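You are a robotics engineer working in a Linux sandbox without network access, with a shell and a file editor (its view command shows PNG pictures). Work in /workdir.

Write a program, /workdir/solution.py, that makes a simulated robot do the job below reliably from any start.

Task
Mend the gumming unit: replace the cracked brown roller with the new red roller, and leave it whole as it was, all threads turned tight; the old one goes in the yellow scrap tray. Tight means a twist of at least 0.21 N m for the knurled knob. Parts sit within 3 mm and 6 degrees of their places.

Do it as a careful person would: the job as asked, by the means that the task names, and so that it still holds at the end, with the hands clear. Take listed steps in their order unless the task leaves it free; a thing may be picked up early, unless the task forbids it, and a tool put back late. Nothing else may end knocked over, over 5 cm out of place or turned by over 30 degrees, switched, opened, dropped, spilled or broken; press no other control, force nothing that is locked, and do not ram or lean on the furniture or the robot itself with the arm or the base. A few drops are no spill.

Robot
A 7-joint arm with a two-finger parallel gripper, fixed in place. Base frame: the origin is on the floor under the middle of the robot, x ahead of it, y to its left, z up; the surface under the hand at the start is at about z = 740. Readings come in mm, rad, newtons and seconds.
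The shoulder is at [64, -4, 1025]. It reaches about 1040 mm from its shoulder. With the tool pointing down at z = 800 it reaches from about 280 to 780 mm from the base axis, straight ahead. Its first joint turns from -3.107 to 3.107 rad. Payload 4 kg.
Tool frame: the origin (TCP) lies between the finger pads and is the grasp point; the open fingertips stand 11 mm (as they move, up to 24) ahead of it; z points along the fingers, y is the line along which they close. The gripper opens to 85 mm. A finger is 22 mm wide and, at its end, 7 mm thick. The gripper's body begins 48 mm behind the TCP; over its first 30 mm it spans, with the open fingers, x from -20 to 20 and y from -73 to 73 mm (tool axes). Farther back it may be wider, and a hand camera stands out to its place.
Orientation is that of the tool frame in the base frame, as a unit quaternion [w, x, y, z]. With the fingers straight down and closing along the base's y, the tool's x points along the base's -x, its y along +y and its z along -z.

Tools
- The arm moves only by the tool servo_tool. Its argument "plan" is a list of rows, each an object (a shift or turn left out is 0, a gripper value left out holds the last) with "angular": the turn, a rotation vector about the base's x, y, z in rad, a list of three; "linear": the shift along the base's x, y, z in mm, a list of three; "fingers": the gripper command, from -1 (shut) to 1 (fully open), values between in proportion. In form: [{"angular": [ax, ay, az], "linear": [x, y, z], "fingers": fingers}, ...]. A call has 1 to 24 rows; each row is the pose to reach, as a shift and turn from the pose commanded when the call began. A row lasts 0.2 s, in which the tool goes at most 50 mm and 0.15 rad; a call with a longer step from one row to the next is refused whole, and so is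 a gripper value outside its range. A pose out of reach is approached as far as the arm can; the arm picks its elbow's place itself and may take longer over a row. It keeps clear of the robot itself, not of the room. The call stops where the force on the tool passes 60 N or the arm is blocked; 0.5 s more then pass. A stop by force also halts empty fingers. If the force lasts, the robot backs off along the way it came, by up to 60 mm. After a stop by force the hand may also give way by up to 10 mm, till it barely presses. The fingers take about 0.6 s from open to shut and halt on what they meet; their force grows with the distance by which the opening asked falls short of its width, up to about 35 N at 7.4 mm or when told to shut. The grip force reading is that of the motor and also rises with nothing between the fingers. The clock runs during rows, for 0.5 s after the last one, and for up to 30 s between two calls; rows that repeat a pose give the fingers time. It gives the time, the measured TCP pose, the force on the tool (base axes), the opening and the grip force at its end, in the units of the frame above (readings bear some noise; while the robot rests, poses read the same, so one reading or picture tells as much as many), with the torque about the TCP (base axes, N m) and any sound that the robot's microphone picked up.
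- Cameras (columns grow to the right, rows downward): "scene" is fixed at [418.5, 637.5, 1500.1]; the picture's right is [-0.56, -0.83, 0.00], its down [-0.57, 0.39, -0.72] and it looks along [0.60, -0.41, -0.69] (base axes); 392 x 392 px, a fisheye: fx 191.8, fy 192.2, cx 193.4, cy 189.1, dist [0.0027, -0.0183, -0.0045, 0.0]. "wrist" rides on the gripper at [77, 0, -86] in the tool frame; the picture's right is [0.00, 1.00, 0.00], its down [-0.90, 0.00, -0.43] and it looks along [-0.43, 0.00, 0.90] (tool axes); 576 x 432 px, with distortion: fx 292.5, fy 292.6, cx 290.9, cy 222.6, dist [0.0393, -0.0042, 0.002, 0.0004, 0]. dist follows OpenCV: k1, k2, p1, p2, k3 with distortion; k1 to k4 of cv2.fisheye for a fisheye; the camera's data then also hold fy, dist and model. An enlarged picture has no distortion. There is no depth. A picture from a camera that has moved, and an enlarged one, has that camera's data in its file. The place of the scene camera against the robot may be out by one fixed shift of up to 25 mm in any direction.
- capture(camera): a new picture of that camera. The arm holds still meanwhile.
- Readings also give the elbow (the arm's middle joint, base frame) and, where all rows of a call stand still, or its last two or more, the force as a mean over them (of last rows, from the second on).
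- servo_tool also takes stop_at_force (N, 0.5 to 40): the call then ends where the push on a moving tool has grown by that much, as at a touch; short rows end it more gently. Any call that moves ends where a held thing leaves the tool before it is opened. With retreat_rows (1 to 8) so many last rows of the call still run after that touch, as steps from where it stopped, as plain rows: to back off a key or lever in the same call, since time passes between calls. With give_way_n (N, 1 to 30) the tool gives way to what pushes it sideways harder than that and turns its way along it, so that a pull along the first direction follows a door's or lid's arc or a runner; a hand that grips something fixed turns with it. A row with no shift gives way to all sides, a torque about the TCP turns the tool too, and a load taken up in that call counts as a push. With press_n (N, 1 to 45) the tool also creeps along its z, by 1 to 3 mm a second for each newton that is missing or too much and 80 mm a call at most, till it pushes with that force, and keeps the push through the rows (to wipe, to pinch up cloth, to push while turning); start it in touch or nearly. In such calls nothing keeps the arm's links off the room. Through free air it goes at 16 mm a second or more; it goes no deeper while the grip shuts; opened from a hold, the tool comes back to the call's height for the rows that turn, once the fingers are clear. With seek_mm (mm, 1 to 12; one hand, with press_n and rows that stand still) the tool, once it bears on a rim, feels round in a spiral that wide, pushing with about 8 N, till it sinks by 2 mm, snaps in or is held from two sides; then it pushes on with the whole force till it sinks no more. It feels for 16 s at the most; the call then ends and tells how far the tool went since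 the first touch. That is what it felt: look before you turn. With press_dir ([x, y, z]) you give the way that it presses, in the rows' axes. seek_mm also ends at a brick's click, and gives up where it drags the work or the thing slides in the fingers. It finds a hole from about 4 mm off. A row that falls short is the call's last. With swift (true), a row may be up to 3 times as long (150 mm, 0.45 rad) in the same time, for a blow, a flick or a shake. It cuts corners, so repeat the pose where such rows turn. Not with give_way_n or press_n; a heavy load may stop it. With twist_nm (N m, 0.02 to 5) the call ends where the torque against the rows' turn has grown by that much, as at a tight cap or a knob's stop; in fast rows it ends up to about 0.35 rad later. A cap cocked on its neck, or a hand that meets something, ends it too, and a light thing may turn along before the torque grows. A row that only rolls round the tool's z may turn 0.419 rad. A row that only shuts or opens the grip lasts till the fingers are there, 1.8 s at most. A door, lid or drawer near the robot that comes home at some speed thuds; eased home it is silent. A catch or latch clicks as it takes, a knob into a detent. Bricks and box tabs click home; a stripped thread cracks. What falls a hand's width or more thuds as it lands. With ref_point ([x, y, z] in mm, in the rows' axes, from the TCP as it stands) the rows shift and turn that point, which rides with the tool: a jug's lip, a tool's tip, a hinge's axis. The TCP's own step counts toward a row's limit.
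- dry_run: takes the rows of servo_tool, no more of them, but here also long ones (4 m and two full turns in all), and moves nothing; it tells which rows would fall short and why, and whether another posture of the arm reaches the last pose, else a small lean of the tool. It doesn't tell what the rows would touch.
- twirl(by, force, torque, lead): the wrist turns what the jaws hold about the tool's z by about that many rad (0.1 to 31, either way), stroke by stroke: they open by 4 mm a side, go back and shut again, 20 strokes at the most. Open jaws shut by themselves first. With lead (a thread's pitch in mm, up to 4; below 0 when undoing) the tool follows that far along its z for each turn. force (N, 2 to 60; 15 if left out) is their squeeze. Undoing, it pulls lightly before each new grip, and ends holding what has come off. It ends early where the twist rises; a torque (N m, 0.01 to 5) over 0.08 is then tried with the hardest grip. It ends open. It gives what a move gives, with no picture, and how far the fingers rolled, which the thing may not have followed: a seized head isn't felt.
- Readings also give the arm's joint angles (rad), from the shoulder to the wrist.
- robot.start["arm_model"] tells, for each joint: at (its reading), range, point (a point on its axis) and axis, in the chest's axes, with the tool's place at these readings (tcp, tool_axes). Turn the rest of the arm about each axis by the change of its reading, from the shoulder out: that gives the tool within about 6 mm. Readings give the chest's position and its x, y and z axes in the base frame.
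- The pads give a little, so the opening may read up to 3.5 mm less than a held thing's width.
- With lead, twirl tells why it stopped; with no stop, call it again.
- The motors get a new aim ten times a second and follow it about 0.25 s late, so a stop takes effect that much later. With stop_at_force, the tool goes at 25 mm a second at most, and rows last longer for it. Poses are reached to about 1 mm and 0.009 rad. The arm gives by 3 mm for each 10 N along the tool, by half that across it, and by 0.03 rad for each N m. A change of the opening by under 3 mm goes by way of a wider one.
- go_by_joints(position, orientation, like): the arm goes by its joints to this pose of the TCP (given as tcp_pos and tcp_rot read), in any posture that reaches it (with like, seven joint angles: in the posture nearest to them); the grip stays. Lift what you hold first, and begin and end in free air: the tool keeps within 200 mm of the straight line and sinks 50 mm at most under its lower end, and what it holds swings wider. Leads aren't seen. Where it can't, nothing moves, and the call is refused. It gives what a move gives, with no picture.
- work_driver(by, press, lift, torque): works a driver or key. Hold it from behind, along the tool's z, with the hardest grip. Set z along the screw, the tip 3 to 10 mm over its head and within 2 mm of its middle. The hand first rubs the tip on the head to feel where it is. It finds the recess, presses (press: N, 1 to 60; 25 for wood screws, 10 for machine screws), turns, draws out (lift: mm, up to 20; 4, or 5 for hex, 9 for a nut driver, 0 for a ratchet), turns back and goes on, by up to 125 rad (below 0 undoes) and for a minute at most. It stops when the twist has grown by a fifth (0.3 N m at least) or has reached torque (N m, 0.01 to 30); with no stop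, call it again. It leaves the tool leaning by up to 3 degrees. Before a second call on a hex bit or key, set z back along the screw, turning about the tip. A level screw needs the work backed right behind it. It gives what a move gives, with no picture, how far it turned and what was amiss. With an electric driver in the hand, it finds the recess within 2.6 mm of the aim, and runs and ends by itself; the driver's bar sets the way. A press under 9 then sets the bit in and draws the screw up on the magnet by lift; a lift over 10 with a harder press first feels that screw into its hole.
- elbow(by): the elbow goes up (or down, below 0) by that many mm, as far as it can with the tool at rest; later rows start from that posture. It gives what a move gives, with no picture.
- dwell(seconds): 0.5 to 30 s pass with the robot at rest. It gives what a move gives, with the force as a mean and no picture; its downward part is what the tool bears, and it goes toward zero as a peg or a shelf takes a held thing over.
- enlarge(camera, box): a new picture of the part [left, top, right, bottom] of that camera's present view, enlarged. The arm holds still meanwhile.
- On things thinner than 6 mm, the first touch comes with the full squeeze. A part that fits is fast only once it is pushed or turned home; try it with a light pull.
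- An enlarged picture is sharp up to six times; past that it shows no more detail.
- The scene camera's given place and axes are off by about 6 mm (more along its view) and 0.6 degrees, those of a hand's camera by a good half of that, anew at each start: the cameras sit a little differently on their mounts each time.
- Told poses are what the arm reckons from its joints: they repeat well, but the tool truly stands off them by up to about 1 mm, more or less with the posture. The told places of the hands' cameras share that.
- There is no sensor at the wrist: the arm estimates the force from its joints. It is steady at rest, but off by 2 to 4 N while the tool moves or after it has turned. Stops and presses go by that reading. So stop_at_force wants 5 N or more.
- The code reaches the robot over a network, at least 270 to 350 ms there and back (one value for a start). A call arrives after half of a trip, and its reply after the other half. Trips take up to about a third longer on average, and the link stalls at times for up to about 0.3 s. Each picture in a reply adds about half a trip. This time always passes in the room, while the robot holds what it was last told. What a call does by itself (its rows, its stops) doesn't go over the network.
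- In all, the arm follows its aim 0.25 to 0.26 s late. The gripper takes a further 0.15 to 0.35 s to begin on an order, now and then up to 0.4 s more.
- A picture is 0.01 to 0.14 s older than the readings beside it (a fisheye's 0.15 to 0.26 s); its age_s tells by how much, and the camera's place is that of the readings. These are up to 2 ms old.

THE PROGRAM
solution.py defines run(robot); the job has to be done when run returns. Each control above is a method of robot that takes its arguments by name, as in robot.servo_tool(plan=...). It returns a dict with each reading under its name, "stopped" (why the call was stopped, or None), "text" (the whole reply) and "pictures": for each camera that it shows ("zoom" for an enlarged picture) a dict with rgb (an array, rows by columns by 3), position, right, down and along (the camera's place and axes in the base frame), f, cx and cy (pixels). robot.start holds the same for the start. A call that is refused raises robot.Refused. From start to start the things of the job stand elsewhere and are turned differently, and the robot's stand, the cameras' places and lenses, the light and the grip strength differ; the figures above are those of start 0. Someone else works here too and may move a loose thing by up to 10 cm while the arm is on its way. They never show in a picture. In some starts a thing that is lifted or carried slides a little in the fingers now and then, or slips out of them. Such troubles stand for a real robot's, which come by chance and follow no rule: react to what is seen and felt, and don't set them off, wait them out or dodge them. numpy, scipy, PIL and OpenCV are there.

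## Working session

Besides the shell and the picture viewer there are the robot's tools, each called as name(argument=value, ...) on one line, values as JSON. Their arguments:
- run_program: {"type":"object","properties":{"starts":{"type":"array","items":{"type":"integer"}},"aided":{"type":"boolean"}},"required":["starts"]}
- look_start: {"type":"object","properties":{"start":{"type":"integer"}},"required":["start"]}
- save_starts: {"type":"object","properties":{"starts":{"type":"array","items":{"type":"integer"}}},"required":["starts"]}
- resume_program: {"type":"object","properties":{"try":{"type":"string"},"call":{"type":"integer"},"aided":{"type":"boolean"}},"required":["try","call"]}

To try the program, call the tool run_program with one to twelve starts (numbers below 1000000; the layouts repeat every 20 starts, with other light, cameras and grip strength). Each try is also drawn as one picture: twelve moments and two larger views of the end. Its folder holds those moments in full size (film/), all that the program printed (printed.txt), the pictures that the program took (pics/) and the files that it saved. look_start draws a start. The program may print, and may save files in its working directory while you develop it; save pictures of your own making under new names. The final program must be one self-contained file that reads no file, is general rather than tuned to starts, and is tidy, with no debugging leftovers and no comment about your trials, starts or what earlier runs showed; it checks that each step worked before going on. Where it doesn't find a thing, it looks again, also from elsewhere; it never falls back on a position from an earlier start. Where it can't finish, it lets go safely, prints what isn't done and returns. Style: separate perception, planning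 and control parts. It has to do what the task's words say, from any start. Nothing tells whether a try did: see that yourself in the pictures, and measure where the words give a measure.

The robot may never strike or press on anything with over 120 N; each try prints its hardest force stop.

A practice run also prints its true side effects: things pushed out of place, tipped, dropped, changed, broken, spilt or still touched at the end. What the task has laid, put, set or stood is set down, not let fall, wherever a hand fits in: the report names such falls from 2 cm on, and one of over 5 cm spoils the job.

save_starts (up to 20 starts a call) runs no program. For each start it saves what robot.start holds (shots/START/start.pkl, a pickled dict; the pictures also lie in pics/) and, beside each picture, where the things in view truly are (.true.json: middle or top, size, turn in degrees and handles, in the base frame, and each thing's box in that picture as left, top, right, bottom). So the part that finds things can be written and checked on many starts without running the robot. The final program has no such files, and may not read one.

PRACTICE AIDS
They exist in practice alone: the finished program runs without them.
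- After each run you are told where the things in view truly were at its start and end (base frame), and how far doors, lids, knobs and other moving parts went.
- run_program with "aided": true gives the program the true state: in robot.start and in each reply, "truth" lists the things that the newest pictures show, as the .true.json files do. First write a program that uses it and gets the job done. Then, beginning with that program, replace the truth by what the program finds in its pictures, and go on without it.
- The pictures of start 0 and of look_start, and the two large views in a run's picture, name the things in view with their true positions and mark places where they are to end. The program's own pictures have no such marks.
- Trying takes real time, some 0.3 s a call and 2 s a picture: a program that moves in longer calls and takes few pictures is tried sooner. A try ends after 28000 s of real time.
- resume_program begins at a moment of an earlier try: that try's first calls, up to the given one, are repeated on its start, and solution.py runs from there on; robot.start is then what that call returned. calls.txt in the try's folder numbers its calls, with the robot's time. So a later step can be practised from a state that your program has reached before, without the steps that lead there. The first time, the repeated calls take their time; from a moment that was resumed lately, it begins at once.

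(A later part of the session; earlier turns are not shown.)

```bash
cd /workdir && cat src/p0_head.py src/p1_geometry.py
```

```text
"""Mends the gumming unit: swaps the cracked brown roller for the red one and puts the unit together again.

The unit is a frame with two cheeks. The rollers lie one on the other in the cheeks' slots; on each cheek a keeper
bar sits over a pin and a stud, and a knurled knob on the stud holds it down. Every part is located by fitting the
edges of its shape to pictures of the wrist camera, is set down by feel, and is looked at again afterwards.
"""

from contextlib import suppress
from dataclasses import dataclass, field
from functools import partial
from itertools import product, zip_longest

import cv2
import numpy as np
from scipy import ndimage
from scipy.spatial.transform import Rotation


# ======================================================================================
# Geometry: poses, solids and the shapes of the parts (mm, rad)
# ======================================================================================

UP = np.array([0.0, 0.0, 1.0])


def turn(vector):
    return Rotation.from_rotvec(vector).as_matrix()


def turn_vector(matrix):
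    return Rotation.from_matrix(matrix).as_rotvec()


def wrap(angle):
    return (angle + np.pi) % (2 * np.pi) - np.pi


class Pose:
    """A rigid placement: p is the origin, the columns of R are the axes."""

    def __init__(self, p=(0, 0, 0), R=None):
        self.p = np.array(p, float)
        self.R = np.eye(3) if R is None else np.array(R, float)

    @classmethod
    def level(cls, p, yaw=0.0):
        return cls(p, turn(UP * yaw))

    def __matmul__(self, other):
        return Pose(self(other.p), self.R @ other.R)

    def __call__(self, points):
        return np.asarray(points, float) @ self.R.T + self.p

    def local(self, points):
        return (np.asarray(points, float) - self.p) @ self.R

    def inverse(self):
        return Pose(-self.p @ self.R, self.R.T)

    def shifted(self, shift):
        return Pose(self.p + shift, self.R)

    def raised(self, height):
        return self.shifted(UP * height)

    def at_height(self, z):
        return self.raised(z - self.p[2])

    def nudged(self, step):
        """Shifted and turned along its own axes by (x, y, z, about x, about y, about z)."""
        return self @ Pose(step[:3], turn(step[3:]))

    def turned(self, yaw):
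        return Pose(self.p, turn(UP * yaw) @ self.R)

    def levelled(self):
        return Pose.level(self.p, self.yaw)

    @property
    def tilt(self):
        return np.arccos(np.clip(self.R[2, 2], -1, 1))

    @property
    def yaw(self):
        return np.arctan2(-self.R[0, 1], self.R[1, 1])


class Box:
    """A block along the axes of its part."""

    def __init__(self, corner, opposite):
        self.lo, self.hi = np.minimum(corner, opposite).astype(float), np.maximum(corner, opposite).astype(float)

    def distance(self, points):
        return np.linalg.norm(np.maximum(0, np.maximum(self.lo - points, points - self.hi)), axis=1)

    def edges(self, eye, step):
        """Points along the edges, each with the direction of its edge; they are the same from any eye."""
        points, directions = [], []
        corners = np.array(np.meshgrid(*zip(self.lo, self.hi))).reshape(3, -1).T
        for axis, direction in enumerate(np.eye(3)):
            length = self.hi[axis] - self.lo[axis]
            count = int(length / step)
            for corner in corners:
                if corner[axis] == self.lo[axis] and count:
                    points.append(corner + np.outer((np.arange(count) + 0.5) * length / count, direction))
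                    directions.append(np.tile(direction, (count, 1)))
        return np.vstack(points), np.vstack(directions)

    def hides(self, eye, points):
        rays = points - eye + 1e-9
        a, b = (self.lo + 0.1 - eye) / rays, (self.hi - 0.1 - eye) / rays
        return np.maximum(np.minimum(a, b).max(1), 0) < np.minimum(np.maximum(a, b).min(1), 1)


class Rod:
    """A cylinder along one axis of its part. One of no length is a ring drawn on a face."""

    def __init__(self, axis, start, end, radius, centre=(0, 0, 0)):
        self.axis = np.eye(3)[axis]
        self.across = np.delete(np.eye(3), axis, 0)
        self.start, self.end = sorted((start, end))
        self.radius, self.centre = radius, np.array(centre, float)

    def distance(self, points):
        along = (points - self.centre) @ self.axis
        out = np.linalg.norm((points - self.centre) @ self.across.T, axis=1) - self.radius
        return np.hypot(np.maximum(out, 0), np.maximum(0, np.maximum(self.start - along, along - self.end)))

    def edges(self, eye, step):
        """Points along the rims and along the two sides as seen from the eye."""
        angles = np.linspace(0, 2 * np.pi, max(12, int(2 * np.pi * self.radius / step)), endpoint=False)
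        spokes = np.c_[np.cos(angles), np.sin(angles)] @ self.across
        points = [self.centre + self.axis * at + self.radius * spokes for at in {self.start, self.end}]
        directions = [np.cross(self.axis, spokes)] * len(points)
        sight = self.across @ (eye - self.centre)
        count = int((self.end - self.start) / step)
        if count and np.hypot(*sight) > self.radius:
            along = self.start + (np.arange(count) + 0.5) * (self.end - self.start) / count
            for side in (-1, 1):
                angle = np.arctan2(sight[1], sight[0]) + side * np.arccos(self.radius / np.hypot(*sight))
                spoke = np.array([np.cos(angle), np.sin(angle)]) @ self.across
                points.append(self.centre + self.radius * spoke + np.outer(along, self.axis))
                directions.append(np.tile(self.axis, (count, 1)))
        return np.vstack(points), np.vstack(directions)

    def hides(self, eye, points):
        if self.end - self.start < 0.3:
            return np.zeros(len(points), bool)
        origin, rays = eye - self.centre, points - eye + 1e-9
        ends = (np.array([[self.start + 0.1], [self.end - 0.1]]) - origin @ self.axis) / (rays @ self.axis)
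        o, r = self.across @ origin, rays @ self.across.T
        a, b = (r * r).sum(1), r @ o
        half = np.sqrt(np.maximum(b * b - a * (o @ o - (self.radius - 0.1) ** 2), 0))
        return np.maximum(np.maximum(ends.min(0), (-b - half) / a), 0) < \
            np.minimum(np.minimum(ends.max(0), (-b + half) / a), 1)


@dataclass
class Body:
    """Solids at a pose."""
    solids: list
    pose: Pose

    def hides(self, eye, points):
        eye, points = self.pose.local(eye), self.pose.local(points)
        return np.any([solid.hides(eye, points) for solid in self.solids], axis=0)

    def distance(self, points):
        points = self.pose.local(points)
        return np.min([solid.distance(points) for solid in self.solids], axis=0)

    def edges(self, eye, step):
        found = [solid.edges(self.pose.local(eye), step) for solid in self.solids]
        return self.pose(np.vstack([f[0] for f in found])), np.vstack([f[1] for f in found]) @ self.pose.R.T

    def wire(self):
        """Points that outline the body."""
        return self.edges(self.pose.p + 1000 * UP, 4.0)[0]


def placed(bodies, pose):
    return [Body(body.solids, pose @ body.pose) for body in bodies]


SIDES = (1, -1)
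BENCH_Z = 740.0

# The frame's origin is on the bench under its middle: x runs from the studs to the pins, y along the rollers.
CHEEK_Y, CHEEK_TOP, KEEPER_TOP, STUD_X, STUD_TOP, PIN_TOP = 105.0, 86.0, 100.0, -27.0, 111.0, 96.0
PAN = (57.2, 134.7, 9.0)
FRAME = [Box((-PAN[0], -PAN[1], 0), PAN)]
for side in SIDES:
    y = side * CHEEK_Y
    FRAME += [Box((side * 57.2, -134.7, 0), (side * 59.8, 134.7, 19.7)), Box((-11.8, y - 7, 9), (11.8, y + 7, 27)),
              Box((-40, y - 7, 9), (-11.8, y + 7, CHEEK_TOP)), Box((11.8, y - 7, 9), (40, y + 7, CHEEK_TOP))]
    for x, top in ((STUD_X, STUD_TOP), (-STUD_X, PIN_TOP)):
        FRAME += [Rod(2, CHEEK_TOP, top - 1, 3, (x, y, 0)), Rod(2, top, top, 2, (x, y, 0))]

# Keeper, knob and tray have their origin in the middle of their underside, a roller in the middle of its axis.
KEEPER = [Box((-40, -7.85, 0), (40, 7.85, 14))] + \
    [Rod(2, z, z, r, (x, 0, 0)) for x in (STUD_X, -STUD_X) for z, r in ((0, 4.2), (0.8, 3.4), (13.2, 3.4), (14, 4.2))]
KNOB = [Rod(2, 0, 6, 8), Rod(2, 7, 17, 14)] + [Rod(2, z, z, r) for z, r in ((0, 4.3), (6, 13), (18, 13), (18, 4.3))]
THREAD_PITCH, THREAD_LENGTH = 1.0, 6.0
ROLLER_RADIUS, ROLLER_HALF = 18.0, 111.0
ROLLER = [Rod(0, -89, 89, ROLLER_RADIUS), Rod(0, -90, 90, 17)] + \
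    [Rod(0, side * a, side * b, r) for side in SIDES for a, b, r in ((90, 95.9, 13), (99.5, ROLLER_HALF, 11.2))]
TRAY_FLOOR, TRAY_INSIDE = 4.0, (134, 47, 32)
TRAY = [Box((-125, side * 47, 0), (125, side * 50, 30)) for side in SIDES] + \
    [Box((side * 132, -40, 0), (side * 135, 40, 30)) for side in SIDES]

# The hand, in the tool's axes.
CAMERA_MOUNT = Pose((77, 0, -86), turn((0, -0.4445, 0)) @ turn((0, 0, np.pi / 2)))
WRIST_BACK = 309.5


def fingertip(opening):
    """How far the fingertips stand ahead of the TCP."""
    return np.sqrt(57.5 ** 2 - (opening / 2 - 5.5) ** 2) - 33


def fingers(opening):
    gap, tip = opening / 2, fingertip(opening)
    blocks = ((11, 0, 7.5, 0, 38), (13.5, 4, 15, 15, 45), (14, 4, 25, 36, 60), (14, 10, 32, 44, 70))
    return [Box((-half, side * (gap + inner), tip - near), (half, side * (gap + outer), tip - far))
            for side in SIDES for half, inner, outer, near, far in blocks]


def hand(opening):
    return fingers(opening) + [Box((-20, -72, -85), (20, 72, -48)), Rod(2, -WRIST_BACK, -78, 45),
                               Box((45, -30, -115), (95, 30, -76))]


def stance(heading, pitch=0.0, roll=0.0):
    """Tool axes with the fingers down and the camera toward heading; pitch raises the camera."""
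    return turn(UP * heading) @ turn((0, -pitch, 0)) @ turn((roll + np.pi, 0, 0))


def heading_of(R):
    return np.arctan2(R[1, 0], R[0, 0])


@dataclass(eq=False)
class Grasp:
    pose: Pose                      # of the tool, in the thing's axes
    width: float                    # between the pads
    opening: float                  # of the fingers as they pass the thing
    cost: float = 0.0               # how much worse it is than the best
    tilt: Pose = field(default_factory=Pose)    # the thing's axes as it will be set down, in its present ones
    tips_to: "Kind" = None          # the way up that it then has, if that is another
    slack: float = 0.0              # how much wider the thing may turn out to be

    @property
    def after(self):
        """The tool's pose in the axes of the thing as it is set down."""
        return self.tilt.inverse() @ self.pose


@dataclass(eq=False)
class Kind:
    """A shape that lies one way up. Its axes are level when it rests on the bench."""
    solids: list
    lie: Pose = field(default_factory=Pose)     # of the solids in these axes
    rest: float = 0.0               # height of the origin over the surface that it lies on
    turns: tuple = (0, np.pi)       # turns about the vertical after which it looks the same
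    doubt: tuple = ()               # how far off a pose from an earlier look may be, along and about its axes
    scope: tuple = ()               # how far off a first sighting may be
    trials: tuple = (0,)            # turns from a first sighting that are worth a try
    swing: float = 0.0              # how far it may have turned where it is not found in its place
    patch: tuple = ()               # limits of length and width of its patch of colour, seen from above
    entry: float = 0.0              # height of its origin in the frame at which it can first touch on the way in
    parking: tuple = ()             # where it is best laid: how far before the unit and to the side, and how turned
    grasps: tuple = ()              # for carrying it as it lies
    tips: tuple = ()                # for tipping it toward upright

    def at(self, pose):
        return Body(self.solids, pose @ self.lie)

    @property
    def plain_grasps(self):
        return [grasp for grasp in self.grasps if grasp.cost < 0.4]


def grasps_at(point, headings, width, low, leans=((0, 0),), shifts=(0,), spare=14, cost=0.0, slack=0.0):
    """Grasps at a point, or shifted toward the heading, with the fingertips' lowest corner at the height low.

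    A lean is a pitch and a roll; a rolled hand turns the thing along as it shuts. The first lean and shift are best.
    """
    grasps = []
    for heading, (pitch, roll), shift in product(headings, leans, shifts):
        pivot = Pose.level(point, heading).nudged((shift, 0, 0, 0, 0, 0))
        tilt = pivot.nudged((0, 0, 0, roll, 0, 0)) @ pivot.inverse()
        pose = tilt @ Pose(pivot.p, stance(heading, pitch))
        dip = max(np.abs(pose.R[2]) @ (11, gap / 2 + 7.5, fingertip(gap)) for gap in (width, width + spare))
        pose = pose.nudged((0, 0, (low + dip - pose.p[2]) / pose.R[2, 2], 0, 0, 0))
        extra = abs(shift - shifts[0]) / 15 + 20 * (pitch - leans[0][0]) ** 2 + 6 * abs(roll)
        grasps.append(Grasp(pose, width, width + spare, cost + extra, tilt, slack=slack))
    return tuple(grasps)


def tipping_grasps(kind, tips_to, point, width, opening):
    """The hand leans toward the thing's x as it takes it, and the other way as it sets it down."""
    tilt = kind.lie @ tips_to.lie.inverse()
    poses = [Pose(point, stance(heading, share * tilt.tilt)).nudged((0, 0, 4.5 - fingertip(width), 0, 0, 0))
             for heading, share in ((np.pi, 0.61), (0, -0.39))]
    ways = [Pose().turned(yaw) for yaw in kind.turns]
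    return tuple(Grasp(way @ pose, width, opening, 0.3 * rank, way @ tilt, tips_to)
                 for way in ways for rank, pose in enumerate(poses))


ALL_ROUND = tuple(np.arange(8) * np.pi / 4)
ALONG, ACROSS = (0, np.pi), (np.pi / 2, -np.pi / 2)
QUARTER_OVER = turn((0, np.pi / 2, 0))
PITCHES = ((0, 0), (0.35, 0), (-0.35, 0))
LEANS = PITCHES + ((0, 0.3), (0, -0.3))
ROLLER_LEANS = ((0.3, 0), (0.43, 0), (0, 0), (0.3, 0.2), (0.3, -0.2), (0.15, 0.35), (0.15, -0.35))
ROLLER_SHIFTS = (4, 39, -31, 62, -56, 81, -75)

FRAME_KIND = Kind(FRAME, doubt=(5, 5, 1, 0, 0, 0.03), swing=0.6)
TRAY_KIND = Kind(TRAY, doubt=(3, 8, 1, 0, 0, 0.04), patch=((230, 330), (80, 140)))
ROLLER_KIND = Kind(ROLLER, rest=ROLLER_RADIUS, doubt=(8, 8, 4, 0, 0, 0.04), scope=(12, 8, 12, 0, 0.12, 0.04),
                   patch=((110, 240), (22, 64)), entry=CHEEK_TOP + 14, parking=(130, 0, 0),
                   grasps=grasps_at((0, 0, 0), ALONG, 36, -14.4, ROLLER_LEANS, ROLLER_SHIFTS, spare=18))
KEEPER_KIND = Kind(KEEPER, doubt=(5, 5, 0.7, 0, 0, 0.06), scope=(5, 5, 8, 0.1, 0.2, 0.08), swing=np.pi / 2,
                   entry=STUD_TOP, parking=(200, 65, np.pi / 2), grasps=grasps_at((0, 0, 7), ALONG, 16, 7.5)
                   + grasps_at((0, 0, 7), ALONG, 16, 3, LEANS, (0, 25, -25), cost=1))
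KEEPER_ON_SIDE = Kind(KEEPER, lie=Pose((-7, 0, 7.85), QUARTER_OVER @ turn(UP * np.pi / 2)), trials=(np.pi / 2,),
                      doubt=KEEPER_KIND.doubt, scope=(5, 5, 8, 0.2, 0.1, 0.08),
                      grasps=grasps_at((0, 0, 7), ACROSS, 14, 3.5, LEANS, (0, 25, -25)))
KNOB_KIND = Kind(KNOB, turns=ALL_ROUND, doubt=(5, 5, 0.7, 0, 0, 0), scope=(6, 6, 6, 0.05, 0.05, 0),
                 entry=STUD_TOP, parking=(200, 160, 0),
                 grasps=grasps_at((0, 0, 12), ALL_ROUND, 28, 3.6, PITCHES, (0, 7, -7)))
KNOB_ON_SIDE = Kind(KNOB, lie=Pose((-12, 0, 13.6), QUARTER_OVER), turns=(0,), trials=np.arange(12) * np.pi / 6,
                    doubt=(5, 5, 0.7, 0, 0, 0.15), scope=(6, 6, 6, 0, 0.05, 0.25),
                    grasps=grasps_at((0, 0, 13.6), ALONG, 28, 3.6, LEANS)
                    + grasps_at((-3, 0, 13.6), ACROSS, 18, 3.1, PITCHES))
KNOB_LEANING = Kind(KNOB, lie=Pose((-9, 0, 5.5), turn((0, 0.84, 0))), turns=(0,), trials=KNOB_ON_SIDE.trials,
                    doubt=KNOB_ON_SIDE.doubt, scope=KNOB_ON_SIDE.scope,
                    grasps=grasps_at((0, 0, 13.5), ALONG, 28, 3.6, LEANS))
KNOB_INVERTED = Kind(KNOB, lie=Pose((0, 0, 18), QUARTER_OVER @ QUARTER_OVER), turns=ALL_ROUND, doubt=KNOB_KIND.doubt,
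                     scope=KNOB_KIND.scope, grasps=grasps_at((0, 0, 7), ALL_ROUND, 28, 2.6, PITCHES, (0, 7, -7)))
KEEPER_ON_SIDE.tips = tipping_grasps(KEEPER_ON_SIDE, KEEPER_KIND, (4.5, 0, 13), 80, 85)
KNOB_ON_SIDE.tips = tipping_grasps(KNOB_ON_SIDE, KNOB_KIND, (0.5, 0, 13.6), 28, 42)
KNOB_LEANING.tips = tipping_grasps(KNOB_LEANING, KNOB_KIND, (0.5, 0, 13.8), 28, 42)
KNOB_INVERTED.tips = tipping_grasps(KNOB_INVERTED, KNOB_ON_SIDE, (0, 0, 13.2), 28, 42)


class Thing:
    def __init__(self, name, kinds, colour=None, seat=None):
        self.name, self.colour = name, colour
        self.kinds = kinds          # the ways up that it can lie, the right one first
        self.kind = kinds[0]
        self.seat = seat            # where it belongs in the frame
        self.place = seat           # where it is in the frame, while it is there
        self.pose = None            # where it was last known to be, while it is not
        self.spot = None            # the place on the bench that is kept free for it
        self.missed = []            # the grasps that have failed where it lies now

    @property
    def upright(self):
        return self.kind is self.kinds[0]


class Scene:
    """What is known of the things of the job."""

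    def __init__(self):
        lower, upper = (Pose.level((0, 0, z), np.pi / 2) for z in (38, 74))
        self.frame, self.tray = Thing("frame", [FRAME_KIND]), Thing("scrap tray", [TRAY_KIND], "yellow")
        self.old = Thing("brown roller", [ROLLER_KIND], "brown", lower)
        self.new = Thing("red roller", [ROLLER_KIND], "red", lower)
        self.upper = Thing("blue roller", [ROLLER_KIND], "blue", upper)
        self.new.place = None
        self.keepers, self.knobs = [], []
        for name, y in (("left", CHEEK_Y), ("right", -CHEEK_Y)):
            self.keepers.append(Thing(f"{name} keeper", [KEEPER_KIND, KEEPER_ON_SIDE], "grey", Pose((0, y, CHEEK_TOP))))
            self.knobs.append(Thing(f"{name} knob", [KNOB_KIND, KNOB_LEANING, KNOB_ON_SIDE, KNOB_INVERTED], "grey",
                                    Pose((STUD_X, y, KEEPER_TOP))))
        self.parts = [self.old, self.new, self.upper, *self.keepers, *self.knobs]
        self.bench = BENCH_Z
        self.held, self.grasp = None, None      # the part in the hand, and how it was taken
        self.grip = None                        # its pose in the tool's axes
        self.lost = None                        # a part that has fallen and has not been found yet

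    def pose_of(self, thing):
        return self.frame.pose @ thing.place if thing.place and self.frame.pose else thing.pose

    def put(self, part, pose):
        """Notes where a part was found, in its seat or elsewhere."""
        if part.kind.turns is ALL_ROUND:
            pose = pose.nudged((0, 0, 0, 0, 0, self.frame.pose.yaw - pose.yaw))
        places = (self.frame.pose.inverse() @ pose.turned(yaw) for yaw in part.kind.turns)
        place = min(places, key=lambda place: abs(wrap(place.yaw - part.seat.yaw)))
        off = part.seat.inverse() @ place
        seated = part.upright and np.hypot(*off.p[:2]) < 5 and -4 < off.p[2] < part.kind.entry - part.seat.p[2] + 2 \
            and abs(off.yaw) < 0.1
        part.pose, part.place = pose, place if seated else None
        if seated and part.kind is KNOB_KIND:
            part.place = Pose(place.p)

    def floor_under(self, point):
        """The height of the bench, or of the frame's pan where that is under the point."""
        in_pan = (np.abs(self.frame.pose.local(point)[:2]) < PAN[:2]).all()
        return self.bench + PAN[2] * in_pan

    def in_tray(self, part):
        half = ROLLER_HALF if part.kind is ROLLER_KIND else 0
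        ends = self.tray.pose.local(self.pose_of(part)([(-half, 0, 0), (half, 0, 0)]))
        return bool((np.abs(ends) < TRAY_INSIDE).all())

    def lies_free(self, part):
        """Whether the part lies on the bench, well clear of the unit and the tray."""
        if part is self.held or part.place or self.in_tray(part) or part.pose.p[2] > self.bench + part.kind.rest + 4:
            return False
        outline = part.kind.at(part.pose).wire()
        return all(thing.kind.at(thing.pose).distance(outline).min() > 20 for thing in (self.frame, self.tray))

    def has_slid(self):
        """Whether the held part sits much otherwise in the fingers than it was taken."""
        change = self.grip @ self.grasp.after
        return np.linalg.norm(change.p) > 5 or np.linalg.norm(turn_vector(change.R)) > 0.2

    def model(self, thing):
        """The thing's bodies in its own axes; the frame comes with the parts that are in it."""
        inside = [part for part in self.parts if part.place and thing is self.frame]
        return [thing.kind.at(Pose())] + [part.kind.at(part.place) for part in inside]

    def others(self, thing):
        """The bodies that stand apart from the thing, as far as it is known where."""
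        return [other.kind.at(self.pose_of(other)) for other in (self.frame, self.tray, *self.parts)
                if other not in (thing, self.held, self.lost) and self.pose_of(other)
                and not (other.place and thing is self.frame)]

    def screens(self, thing, view):
        """The bodies that can hide the thing."""
        return self.others(thing) + ([self.held.kind.at(view.tool @ self.grip)] if self.held else [])
```

```bash
cd /workdir && cat src/p2_perception.py
```

```text
# ======================================================================================
# Perception: coarse finding by colour, then fitting the parts' edges to the pictures
# ======================================================================================

PICTURE_SIZE = np.array([576, 432])

# Limits of hue (degrees) and the least saturation.
COLOURS = {"red": (-14, 14, 0.24), "brown": (10, 38, 0.24), "yellow": (36, 66, 0.5), "blue": (178, 236, 0.28)}
FAIR_SUPPORT, GOOD_SUPPORT = 0.48, 0.62
ARM_SLACK = 1.0                                 # how far the tool may stand off its told pose, from view to view
PLAY = np.array([4, 1, 3, 0, 0.06, 0.01])       # how far a part may shift and tip in the fingers, in the tool's axes


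def camera_pose(picture):
    u, _, vt = np.linalg.svd(np.array([picture["right"], picture["down"], picture["along"]]).T)
    return Pose(picture["position"], u @ vt)


def has_colour(rgb, colour):
    hue, saturation, value = np.moveaxis(cv2.cvtColor(rgb / 255, cv2.COLOR_RGB2HSV), 2, 0)
    if colour == "grey":
        return saturation * value < 0.23
    first, last, least = COLOURS[colour]
    return ((hue - first) % 360 < last - first) & (saturation > least) & (value > 0.12)


class View:
    """An undistorted wrist picture, with the poses of camera and tool and the fingers' opening."""

    def __init__(self, picture, camera, tool, opening):
        self.camera, self.tool, self.opening = camera, tool, opening
        self.focal, self.centre = picture["f"], np.array([picture["cx"], picture["cy"]])
        self.rgb = cv2.GaussianBlur(np.asarray(picture["rgb"], np.float32), (0, 0), 1.0)
        self.size = np.array(self.rgb.shape[1::-1])

    def project(self, points, camera=None):
        local = (camera or self.camera).local(points)
        return self.centre + self.focal * local[..., :2] / np.maximum(local[..., 2:], 1.0)

    def level_point(self, z, below_axis=0.0):
        """Where the line of sight, or one that much lower in the picture, meets a level plane."""
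        ray = self.camera.R @ (0, below_axis, 1)
        return self.camera.p + ray * (z - self.camera.p[2]) / ray[2]

    def along_sight(self, pose, z):
        """The pose, moved along its line of sight to that height."""
        ray = pose.p - self.camera.p
        return pose.shifted(ray * (z - pose.p[2]) / ray[2])

    def sample(self, pixels):
        x, y = np.moveaxis(pixels.astype(np.float32), -1, 0)
        return cv2.remap(self.rgb, x, y, cv2.INTER_LINEAR, borderMode=cv2.BORDER_REPLICATE)

    def shows(self, points, screens=()):
        """Which points are in the picture, and hidden neither by the fingers nor by the screens."""
        pixels = self.project(points)
        shown = ((pixels > 3) & (pixels < self.size - 4)).all(axis=1) & (self.camera.local(points)[:, 2] > 20)
        for body in [Body(fingers(self.opening), self.tool), *screens]:
            shown[shown] = ~body.hides(self.camera.p, points[shown])
        return shown


class TopView:
    """A picture laid flat on a level plane, so that sizes can be read from it."""

    CELL, HALF = 2.0, 520.0

    def __init__(self, view, z, screens=()):
        self.origin, self.z = view.level_point(z)[:2] - self.HALF, z
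        steps = np.arange(0, 2 * self.HALF, self.CELL)
        grid = np.dstack([*np.meshgrid(self.origin[0] + steps, self.origin[1] + steps), np.full((len(steps),) * 2, z)])
        self.rgb = view.sample(view.project(grid))
        coarse = grid[1::2, 1::2]
        shown = view.shows(coarse.reshape(-1, 3), screens).reshape(coarse.shape[:2])
        self.shown = ndimage.binary_erosion(np.kron(shown, np.ones((2, 2), bool)), iterations=2)

    def patches(self, colour, length, width):
        """Level poses (x along the long side) of the patches of a colour whose size is within the limits."""
        mask = has_colour(self.rgb, colour) & self.shown
        mask = ndimage.binary_opening(ndimage.binary_closing(mask, iterations=2), iterations=2)
        contours, _ = cv2.findContours(mask.astype(np.uint8), cv2.RETR_EXTERNAL, cv2.CHAIN_APPROX_NONE)
        found = []
        for contour in contours:
            middle, sides, angle = cv2.minAreaRect(contour)
            long, short = (max(sides) + 1) * self.CELL, (min(sides) + 1) * self.CELL
            if length[0] <= long <= length[1] and width[0] <= short <= width[1]:
                yaw = np.radians(angle + (90 if sides[1] > sides[0] else 0))
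                found.append(Pose.level([*(self.origin + np.array(middle) * self.CELL), self.z], yaw))
        return found

    def dark_spots(self, radius):
        """Level poses of the spots, smaller than the radius, that are much darker than their ground; darkest first."""
        light = ndimage.gaussian_filter(np.log(self.rgb.mean(axis=2) + 10), 2)
        steps = np.round(radius / self.CELL * np.c_[np.cos(ALL_ROUND), np.sin(ALL_ROUND)]).astype(int)
        around = np.sort([np.roll(light, step, (0, 1)) for step in steps], axis=0)[1]
        depth = (around - ndimage.uniform_filter(light, int(radius / self.CELL) | 1)) * self.shown
        tops = np.argwhere((depth == ndimage.maximum_filter(depth, 9)) & (depth > 0.3))
        tops = tops[np.argsort(-depth[tuple(tops.T)])]
        return [Pose([*(self.origin + top[::-1] * self.CELL), self.z]) for top in tops]

    def bare_bench(self):
        r, g, b = np.moveaxis(self.rgb, 2, 0)
        green = self.shown & (g > 1.04 * r) & (g > b)
        bench = np.median(self.rgb[green if green.sum() > 500 else self.shown], axis=0)
        relative = (self.rgb + 1) / (bench + 1)
        level = relative.mean(axis=2)
        bare = (np.abs(np.log(relative / level[..., None])).max(axis=2) < 0.065) & (level > 0.5) & (level < 1.7)
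        glare = (g > 245) & (g > r - 3) & (bench[1] > 200)
        return ndimage.binary_closing(bare | glare) & self.shown

    def room_map(self):
        """A function that tells for points how far the bench round them is seen to be bare."""
        room = ndimage.distance_transform_edt(self.bare_bench()) * self.CELL

        def room_at(points):
            index = np.clip(np.round((points[..., :2] - self.origin) / self.CELL).astype(int), 0, len(room) - 1)
            return room[index[..., 1], index[..., 0]]
        return room_at


class EdgeSamples:
    """The visible edge points of some bodies in one view, and the picture's edges near each of them."""

    STEP = 0.5

    def __init__(self, view, bodies, screens, limit=900):
        self.view = view
        eye = view.camera.p
        depth = np.clip(np.linalg.norm(bodies[0].pose.p - eye), 90, None)
        found = [body.edges(eye, np.clip(7 * depth / view.focal, 1.0, 2.9)) for body in bodies]
        points, directions = (np.vstack(column) for column in zip(*found))
        sight = (eye - points) / np.linalg.norm(eye - points, axis=1, keepdims=True)
        keep = np.flatnonzero(view.shows(points + 1.2 * sight, [*bodies, *screens]))
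        keep = keep[np.linspace(0, len(keep) - 1, min(limit, len(keep))).astype(int)]
        self.points, self.pixels = points[keep], view.project(points[keep])
        along = view.project(self.points + 0.1 * directions[keep]) - self.pixels
        self.along = along / (np.linalg.norm(along, axis=1, keepdims=True) + 1e-9)
        self.normals = self.along[:, ::-1] * (-1, 1)
        self.scale = view.focal / np.median(view.camera.local(self.points)[:, 2]) if len(keep) else 1.0

    def slopes(self, pivot):
        """Pixels across each edge per unit of the body's six freedoms and of the camera's six."""
        columns = []
        sizes = np.tile([0.1] * 3 + [1e-3] * 3, 2)
        for step in np.diag(sizes):
            points = pivot.nudged(step[:6])(pivot.local(self.points))
            moved = self.view.project(points, self.view.camera.nudged(step[6:]))
            columns.append(((moved - self.pixels) * self.normals).sum(axis=1))
        return np.array(columns).T / sizes

    def peaks(self, reach):
        """Offsets across each edge within reach pixels, and how clear an edge the picture has there (0 to 1)."""
        offsets = np.arange(-np.ceil(reach) - 1, np.ceil(reach) + 1.1, self.STEP)
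        across = self.pixels[:, None] + offsets[:, None] * self.normals[:, None]
        profile = np.mean([self.view.sample(across + slide * self.along[:, None]) for slide in (-2, 0, 2)], axis=0)
        slope = np.linalg.norm(profile[:, 2:] - profile[:, :-2], axis=2)
        before, here, after = slope[:, :-2], slope[:, 1:-1], slope[:, 2:]
        fine = 0.5 * self.STEP * (after - before) / np.maximum(2 * here - before - after, 1e-6)
        is_peak = (here > before) & (here >= after)
        return offsets[2:-2] + fine * is_peak, is_peak * np.clip((here - 2.5) / 6, 0, 1)

    def nearest(self, reach):
        offsets, clarity = self.peaks(reach)
        merit = clarity * np.exp(-2 * (offsets / reach) ** 2)
        best = np.arange(len(merit)), merit.argmax(axis=1)
        return offsets[best], clarity[best]

    def support(self):
        """The share of the points that lie on an edge in the picture. Each direction counts alike, glare not at all."""
        if len(self.points) < 25:
            return 0.0
        offsets, clarity = self.nearest(3)
        on_edge = (clarity > 0.15) & (np.abs(offsets) < max(1.2, 0.3 * self.scale))
        telling = on_edge | (self.view.sample(self.pixels[None])[0].min(axis=1) < 245)
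        weights = telling / np.maximum(((self.normals @ self.normals.T) ** 8).mean(axis=1), 0.15)
        return float(np.average(on_edge, weights=weights)) if telling.sum() >= 25 else 0.0


@dataclass
class Fit:
    pose: Pose
    support: float
    mount_shift: Pose


def fit_edges(views, model, guess, spread, screens=(), mount_spread=(0,) * 6):
    """The pose near the guess at which the model (bodies placed about that pose) matches the views best.

    spread tells how far off the guess may be, along and about its own axes; 0 holds a freedom fixed.
    With mount_spread, the camera's place on the hand is corrected too.
    """
    # The unknowns, each in units of its spread: six of the body, six of the mount, and a shift for each view.
    spread = np.r_[spread, mount_spread, np.full(3 * len(views), ARM_SLACK * (len(views) > 1))]
    count, cameras = len(spread), [view.camera for view in views]
    mixes = [(np.eye(12, count) + np.eye(12, 3, -6) @ np.eye(3, count, 12 + 3 * i)) * spread for i in range(len(views))]

    def sample(x):
        pose, samples = guess.nudged((x * spread)[:6]), []
        for view, camera, mix in zip(views, cameras, mixes):
            view.camera = camera.nudged((mix @ x)[6:])
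            edges = EdgeSamples(view, placed(model, pose), screens)
            if len(edges.points) >= 25:
                samples.append((edges, edges.slopes(pose) @ mix))
        return samples

    def best_trials(samples, width):
        trials = np.random.default_rng(0).uniform(-1, 1, (1500, 12)) @ np.eye(12, count) * (spread > 0)
        trials[0], trials[1:300] = 0, trials[1:300] / 3
        score = np.zeros(len(trials))
        for edges, slopes in samples:
            _, clarity = edges.peaks(1.5 * width * edges.scale + 2)
            blur = max(1.0, width * edges.scale / 8) / edges.STEP
            near = np.minimum(ndimage.gaussian_filter1d(clarity, blur, axis=1) * blur * 2.5, 1)
            index = np.round(trials @ slopes.T / edges.STEP).astype(int) + near.shape[1] // 2
            score += near[np.arange(len(near)), np.clip(index, 0, near.shape[1] - 1)].mean(axis=1)
        chosen = []
        for trial in trials[np.argsort(-score)[:60]]:
            if all(np.abs(trial - other).max() > 0.5 for other in chosen):
                chosen.append(trial)
        return chosen[:3]

    def improve(x, samples, reach):
        rows = []
        for edges, slopes in samples:
            pixels = max(2.0, reach * edges.scale)
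            offsets, clarity = edges.nearest(pixels)
            noise = (0.4 + 0.1 * edges.scale) * np.sqrt(max(1, len(offsets) / 100))
            rows.append(np.c_[slopes, offsets, clarity / noise ** 2, np.full(len(offsets), pixels / 3)])
        rows = np.vstack(rows)
        slopes, (offsets, weight, tolerance) = rows[:, :count], rows[:, count:].T
        step = np.zeros(count)
        for _ in range(6):
            weighted = slopes.T * (weight / (1 + ((offsets - slopes @ step) / tolerance) ** 2))
            step = np.linalg.solve(weighted @ slopes + np.eye(count), weighted @ offsets - x)
        return x + step

    def refine(x, width):
        for reach in np.geomspace(max(width / 2.5, 0.8), 0.6, 5):
            samples = sample(x)
            x = improve(x, samples, reach) if samples else x
        support = sum(edges.support() for edges, _ in sample(x)) / len(views)
        return Fit(guess.nudged((x * spread)[:6]), support, Pose().nudged((x * spread)[6:12]))

    best, first = Fit(guess, 0.0, Pose()), sample(np.zeros(count))
    if first:
        width = max(np.percentile(np.linalg.norm(slopes, axis=1), 80) / edges.scale for edges, slopes in first)
        best = max((refine(trial, width) for trial in best_trials(first, width)), key=lambda fit: fit.support)
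    for view, camera in zip(views, cameras):
        view.camera = camera
    return best


def scan_edges(view, model, guess, reach, swing, step=3.5):
    """The level poses, within reach and swing of the guess, at which most of the model's edges meet an edge."""
    angles = np.arange(8) * np.pi / 8
    dx, dy = (cv2.Sobel(view.rgb, cv2.CV_32F, *order) / 8 for order in ((1, 0), (0, 1)))
    slopes = np.array([np.linalg.norm(dx * np.cos(angle) + dy * np.sin(angle), axis=2) for angle in angles])
    cell = int(step * view.focal / np.linalg.norm(guess.p - view.camera.p)) | 1
    clarity = ndimage.maximum_filter(np.clip((slopes - np.roll(slopes, 4, axis=0) - 2) / 8, 0, 1), (1, cell, cell))
    clarity = clarity - 0.7 * ndimage.uniform_filter(clarity, (1, 6 * cell, 6 * cell))
    steps = np.arange(-reach, reach, step)
    shifts = np.dstack([*np.meshgrid(steps, steps), np.zeros((len(steps),) * 2)])
    extent = np.linalg.norm(model[0].wire()[:, :2], axis=1).max()
    yaws = np.linspace(-swing, swing, 1 + int(2 * swing * extent / step))
    scores = np.zeros((len(yaws), len(steps), len(steps)))
    for score, yaw in zip(scores, yaws):
        edges = EdgeSamples(view, placed(model, guess.turned(yaw)), (), limit=140)
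        if len(edges.points) >= 25:
            bins = np.round(np.arctan2(edges.normals[:, 1], edges.normals[:, 0]) * 8 / np.pi).astype(int) % 8
            pixels = np.round(view.project(edges.points + shifts[:, :, None])).astype(int)
            inside = ((pixels >= 0) & (pixels < view.size)).all(axis=-1)
            score[:] = (clarity[bins, pixels[..., 1] * inside, pixels[..., 0] * inside] * inside).mean(axis=-1)
    best = scores.max(axis=0)
    tops = np.argwhere((best == ndimage.maximum_filter(best, 5)) & (best > 0.1))
    tops = sorted(map(tuple, tops), key=lambda top: -best[top])[:12]
    return [guess.turned(yaws[scores[:, row, column].argmax()]).shifted(shifts[row, column]) for row, column in tops]


def colour_share(view, body, colour, screens):
    """How much of the middle of the body's picture has that colour."""
    wire = body.wire()
    points = wire.mean(axis=0) + 0.65 * (wire - wire.mean(axis=0))
    points = points[view.shows(points, screens)]
    return has_colour(view.sample(view.project(points)[None]), colour).mean() if len(points) else 0.0


def measure(views, scene, thing, guess, spread, kind=None, least=FAIR_SUPPORT):
    """The fit of a thing near the guess, or None where the pictures do not bear it out."""
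    model, screens = [kind.at(Pose())] if kind else scene.model(thing), scene.screens(thing, views[0])
    fit = fit_edges(views, model, guess, spread, screens)
    body = placed(model, fit.pose)[0]
    coloured = thing not in scene.parts or max(colour_share(view, body, thing.colour, screens) for view in views) > 0.4
    return fit if fit.support >= least and coloured else None


def measure_grip(view, scene):
    """The held part's pose in the tool's axes, or None where the picture does not tell."""
    for play in (PLAY, 3.5 * PLAY * (1, 0.3, 1, 0, 1, 1)):
        fit = fit_edges([view], [scene.held.kind.at(scene.grip)], view.tool, play)
        if fit.support >= 0.7:
            return view.tool.inverse() @ fit.pose @ scene.grip
    return None


def spot_unit(view, scene):
    """The pose of the whole unit, by its blue roller and by the side that its knobs are on; a list of one or none."""
    def knob_support(frame):
        knobs = [knob.kind.at(frame @ knob.seat) for knob in scene.knobs]
        return EdgeSamples(view, knobs, placed(scene.model(scene.frame), frame)).support()

    seat = scene.upper.seat
    patches = TopView(view, scene.bench + seat.p[2]).patches(scene.upper.colour, *ROLLER_KIND.patch)
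    guesses = [patch.turned(yaw) @ seat.inverse() for patch in patches for yaw in ALONG]
    fits = [measure([view], scene, scene.frame, guess, (14, 14, 5, 0, 0, 0.06)) for guess in guesses]
    return sorted((fit.pose for fit in fits if fit), key=knob_support)[-1:]


def roller_patches(view, scene, roller):
    return TopView(view, scene.bench + 40).patches(roller.colour, *ROLLER_KIND.patch)


def first_guesses(view, scene, thing):
    """Rough poses of a thing in a wide view, each with how far off it may be."""
    kind, guesses = thing.kinds[0], []
    if kind is TRAY_KIND:
        for patch in TopView(view, scene.bench + 22).patches(thing.colour, *kind.patch):
            guesses.append((patch.at_height(scene.bench), (14, 14, 3, 0, 0, 0.05)))
    elif kind is ROLLER_KIND:
        for patch in roller_patches(view, scene, thing):
            guesses += [(view.along_sight(patch, scene.bench + z), (20, 12, 10, 0, 0, 0.06)) for z in (22, 48, 76, 106)]
        if thing is scene.old:
            places = [Pose((0, y, TRAY_FLOOR + kind.rest)) for y in (-22, 0, 22)]
            guesses += [(scene.tray.pose @ place, (20, 14, 3, 0, 0, 0.1)) for place in places]
    else:
        middle = Pose.level(view.level_point(scene.bench, -0.15), thing.pose.yaw)
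        model = scene.model(thing) if thing is scene.frame else [kind.at(Pose())]
        twins = [scene.pose_of(part).p for part in scene.parts if part.kinds == thing.kinds and part is not thing]
        poses = scan_edges(view, model, middle, 180, kind.swing)
        if kind is KNOB_KIND:
            poses += scan_edges(view, model, scene.frame.pose @ thing.seat.shifted((-STUD_X, 0, 0)), 40, 0)[:1]
        for pose in poses:
            if all(np.linalg.norm(pose.p - twin) > 12 for twin in twins):
                guesses.append((pose, (4, 4, 2, 0, 0, 0.06 * (kind.swing > 0))))
    if thing.seat and kind is not ROLLER_KIND:
        for height in np.arange(0, kind.entry - thing.seat.p[2] + 4, 7):
            guesses.append(((scene.frame.pose @ thing.seat).raised(height), (2, 2, 4, 0, 0.1, 0)))
    return guesses


def sightings(view, scene, thing):
    """The poses at which a wide view seems to show a thing, the likeliest first."""
    if thing is scene.frame:
        unmoved = thing.pose and measure([view], scene, thing, thing.pose, thing.kind.doubt, least=0.72)
        if unmoved or not thing.pose:
            return [unmoved.pose] if unmoved else spot_unit(view, scene)
    kind, screens = thing.kinds[0], scene.screens(thing, view)
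    guesses = [(pose, spread) for pose, spread in first_guesses(view, scene, thing)
               if view.shows(kind.at(pose).wire(), screens).mean() > 0.5]
    fits = [measure([view], scene, thing, *guess, None if thing is scene.frame else kind) for guess in guesses]
    likely = [fit.pose for fit in sorted((fit for fit in fits if fit), key=lambda fit: -fit.support)]
    if kind is ROLLER_KIND:
        likely += roller_patches(view, scene, thing)
    elif kind is KNOB_KIND:
        spots = TopView(view, scene.bench + 15, screens).dark_spots(22)
        spots = [spot.at_height(scene.floor_under(spot.p)) for spot in spots]
        dark = [pose for pose in likely if any(np.linalg.norm(pose.p - spot.p) < 14 for spot in spots)]
        likely = dark + [pose for pair in zip_longest(spots, likely) for pose in pair if pose]
    poses = []
    for pose in likely:
        if all(np.linalg.norm((pose.p - other.p)[:2]) > (45 if kind is ROLLER_KIND else 20) for other in poses):
            reversed_ = thing.pose and abs(wrap(pose.yaw - thing.pose.yaw)) > np.pi / 2
            poses.append(pose.turned(np.pi) if reversed_ else pose)
    return poses


def fit_colour(views, colour, guess):
    """The rough pose, at any slant, at which a roller near the guess covers its colour best in all the views."""
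    masks = [cv2.GaussianBlur(np.float32(has_colour(view.rgb, colour)), (0, 0), 3) for view in views]
    inner = [(x, y) for x in range(-80, 81, 20) for y in (-13, 0, 13)]
    outer = [(x, y) for x in range(-80, 81, 20) for y in (-24, 24)] + [(x, y) for x in (-106, 106) for y in (-9, 0, 9)]
    along, across = np.array(inner + outer).T[..., None, None]
    signs = np.r_[np.ones(len(inner)), -np.ones(len(outer))]
    random = np.random.default_rng(0)
    mean, spread = np.r_[guess.p, guess.yaw, 0], np.diag([25, 25, 35, 0.25, 0.45]) ** 2
    for _ in range(9):
        trials = random.multivariate_normal(mean, spread, 2500)
        middle, (yaw, slant) = trials[:, :3], trials[:, 3:].T
        axis = np.c_[np.cos(yaw) * np.cos(slant), np.sin(yaw) * np.cos(slant), -np.sin(slant)]
        score = 0
        for view, mask in zip(views, masks):
            side = np.cross(axis, middle - view.camera.p)
            pixels = view.project(middle + along * axis + across * side / np.linalg.norm(side, axis=1, keepdims=True))
            score = score + signs @ cv2.remap(mask, *np.float32(np.moveaxis(pixels, -1, 0)), cv2.INTER_LINEAR)
        best = trials[np.argsort(-score)[:80]]
        mean, spread = best.mean(axis=0), 1.5 * np.cov(best.T)
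    return Pose(mean[:3], turn(UP * mean[3]) @ turn((0, mean[4], 0)))


def identify(views, scene, part, sighting):
    """Which way up a sighted part lies and its pose, from views of two sides; None if it is not that part."""
    found = []
    for kind in part.kinds:
        height = max(sighting.p[2], scene.floor_under(sighting.p) + kind.rest + 3)
        guesses = [sighting.levelled().turned(yaw).at_height(height) for yaw in kind.trials]
        if kind is ROLLER_KIND:
            guesses.append(fit_colour(views, part.colour, sighting))
        for guess in guesses:
            fit = measure(views, scene, part, guess, kind.scope, kind, GOOD_SUPPORT)
            floor = fit and scene.floor_under(fit.pose.p) + kind.rest
            if fit and fit.pose.p[2] > floor - 4:
                pose = fit.pose if fit.pose.tilt > 0.05 else fit.pose.levelled()
                found.append((fit.support, kind, pose if pose.p[2] > floor + 3 else pose.at_height(floor)))
    return max(found, key=lambda entry: entry[0])[1:] if found else None
```

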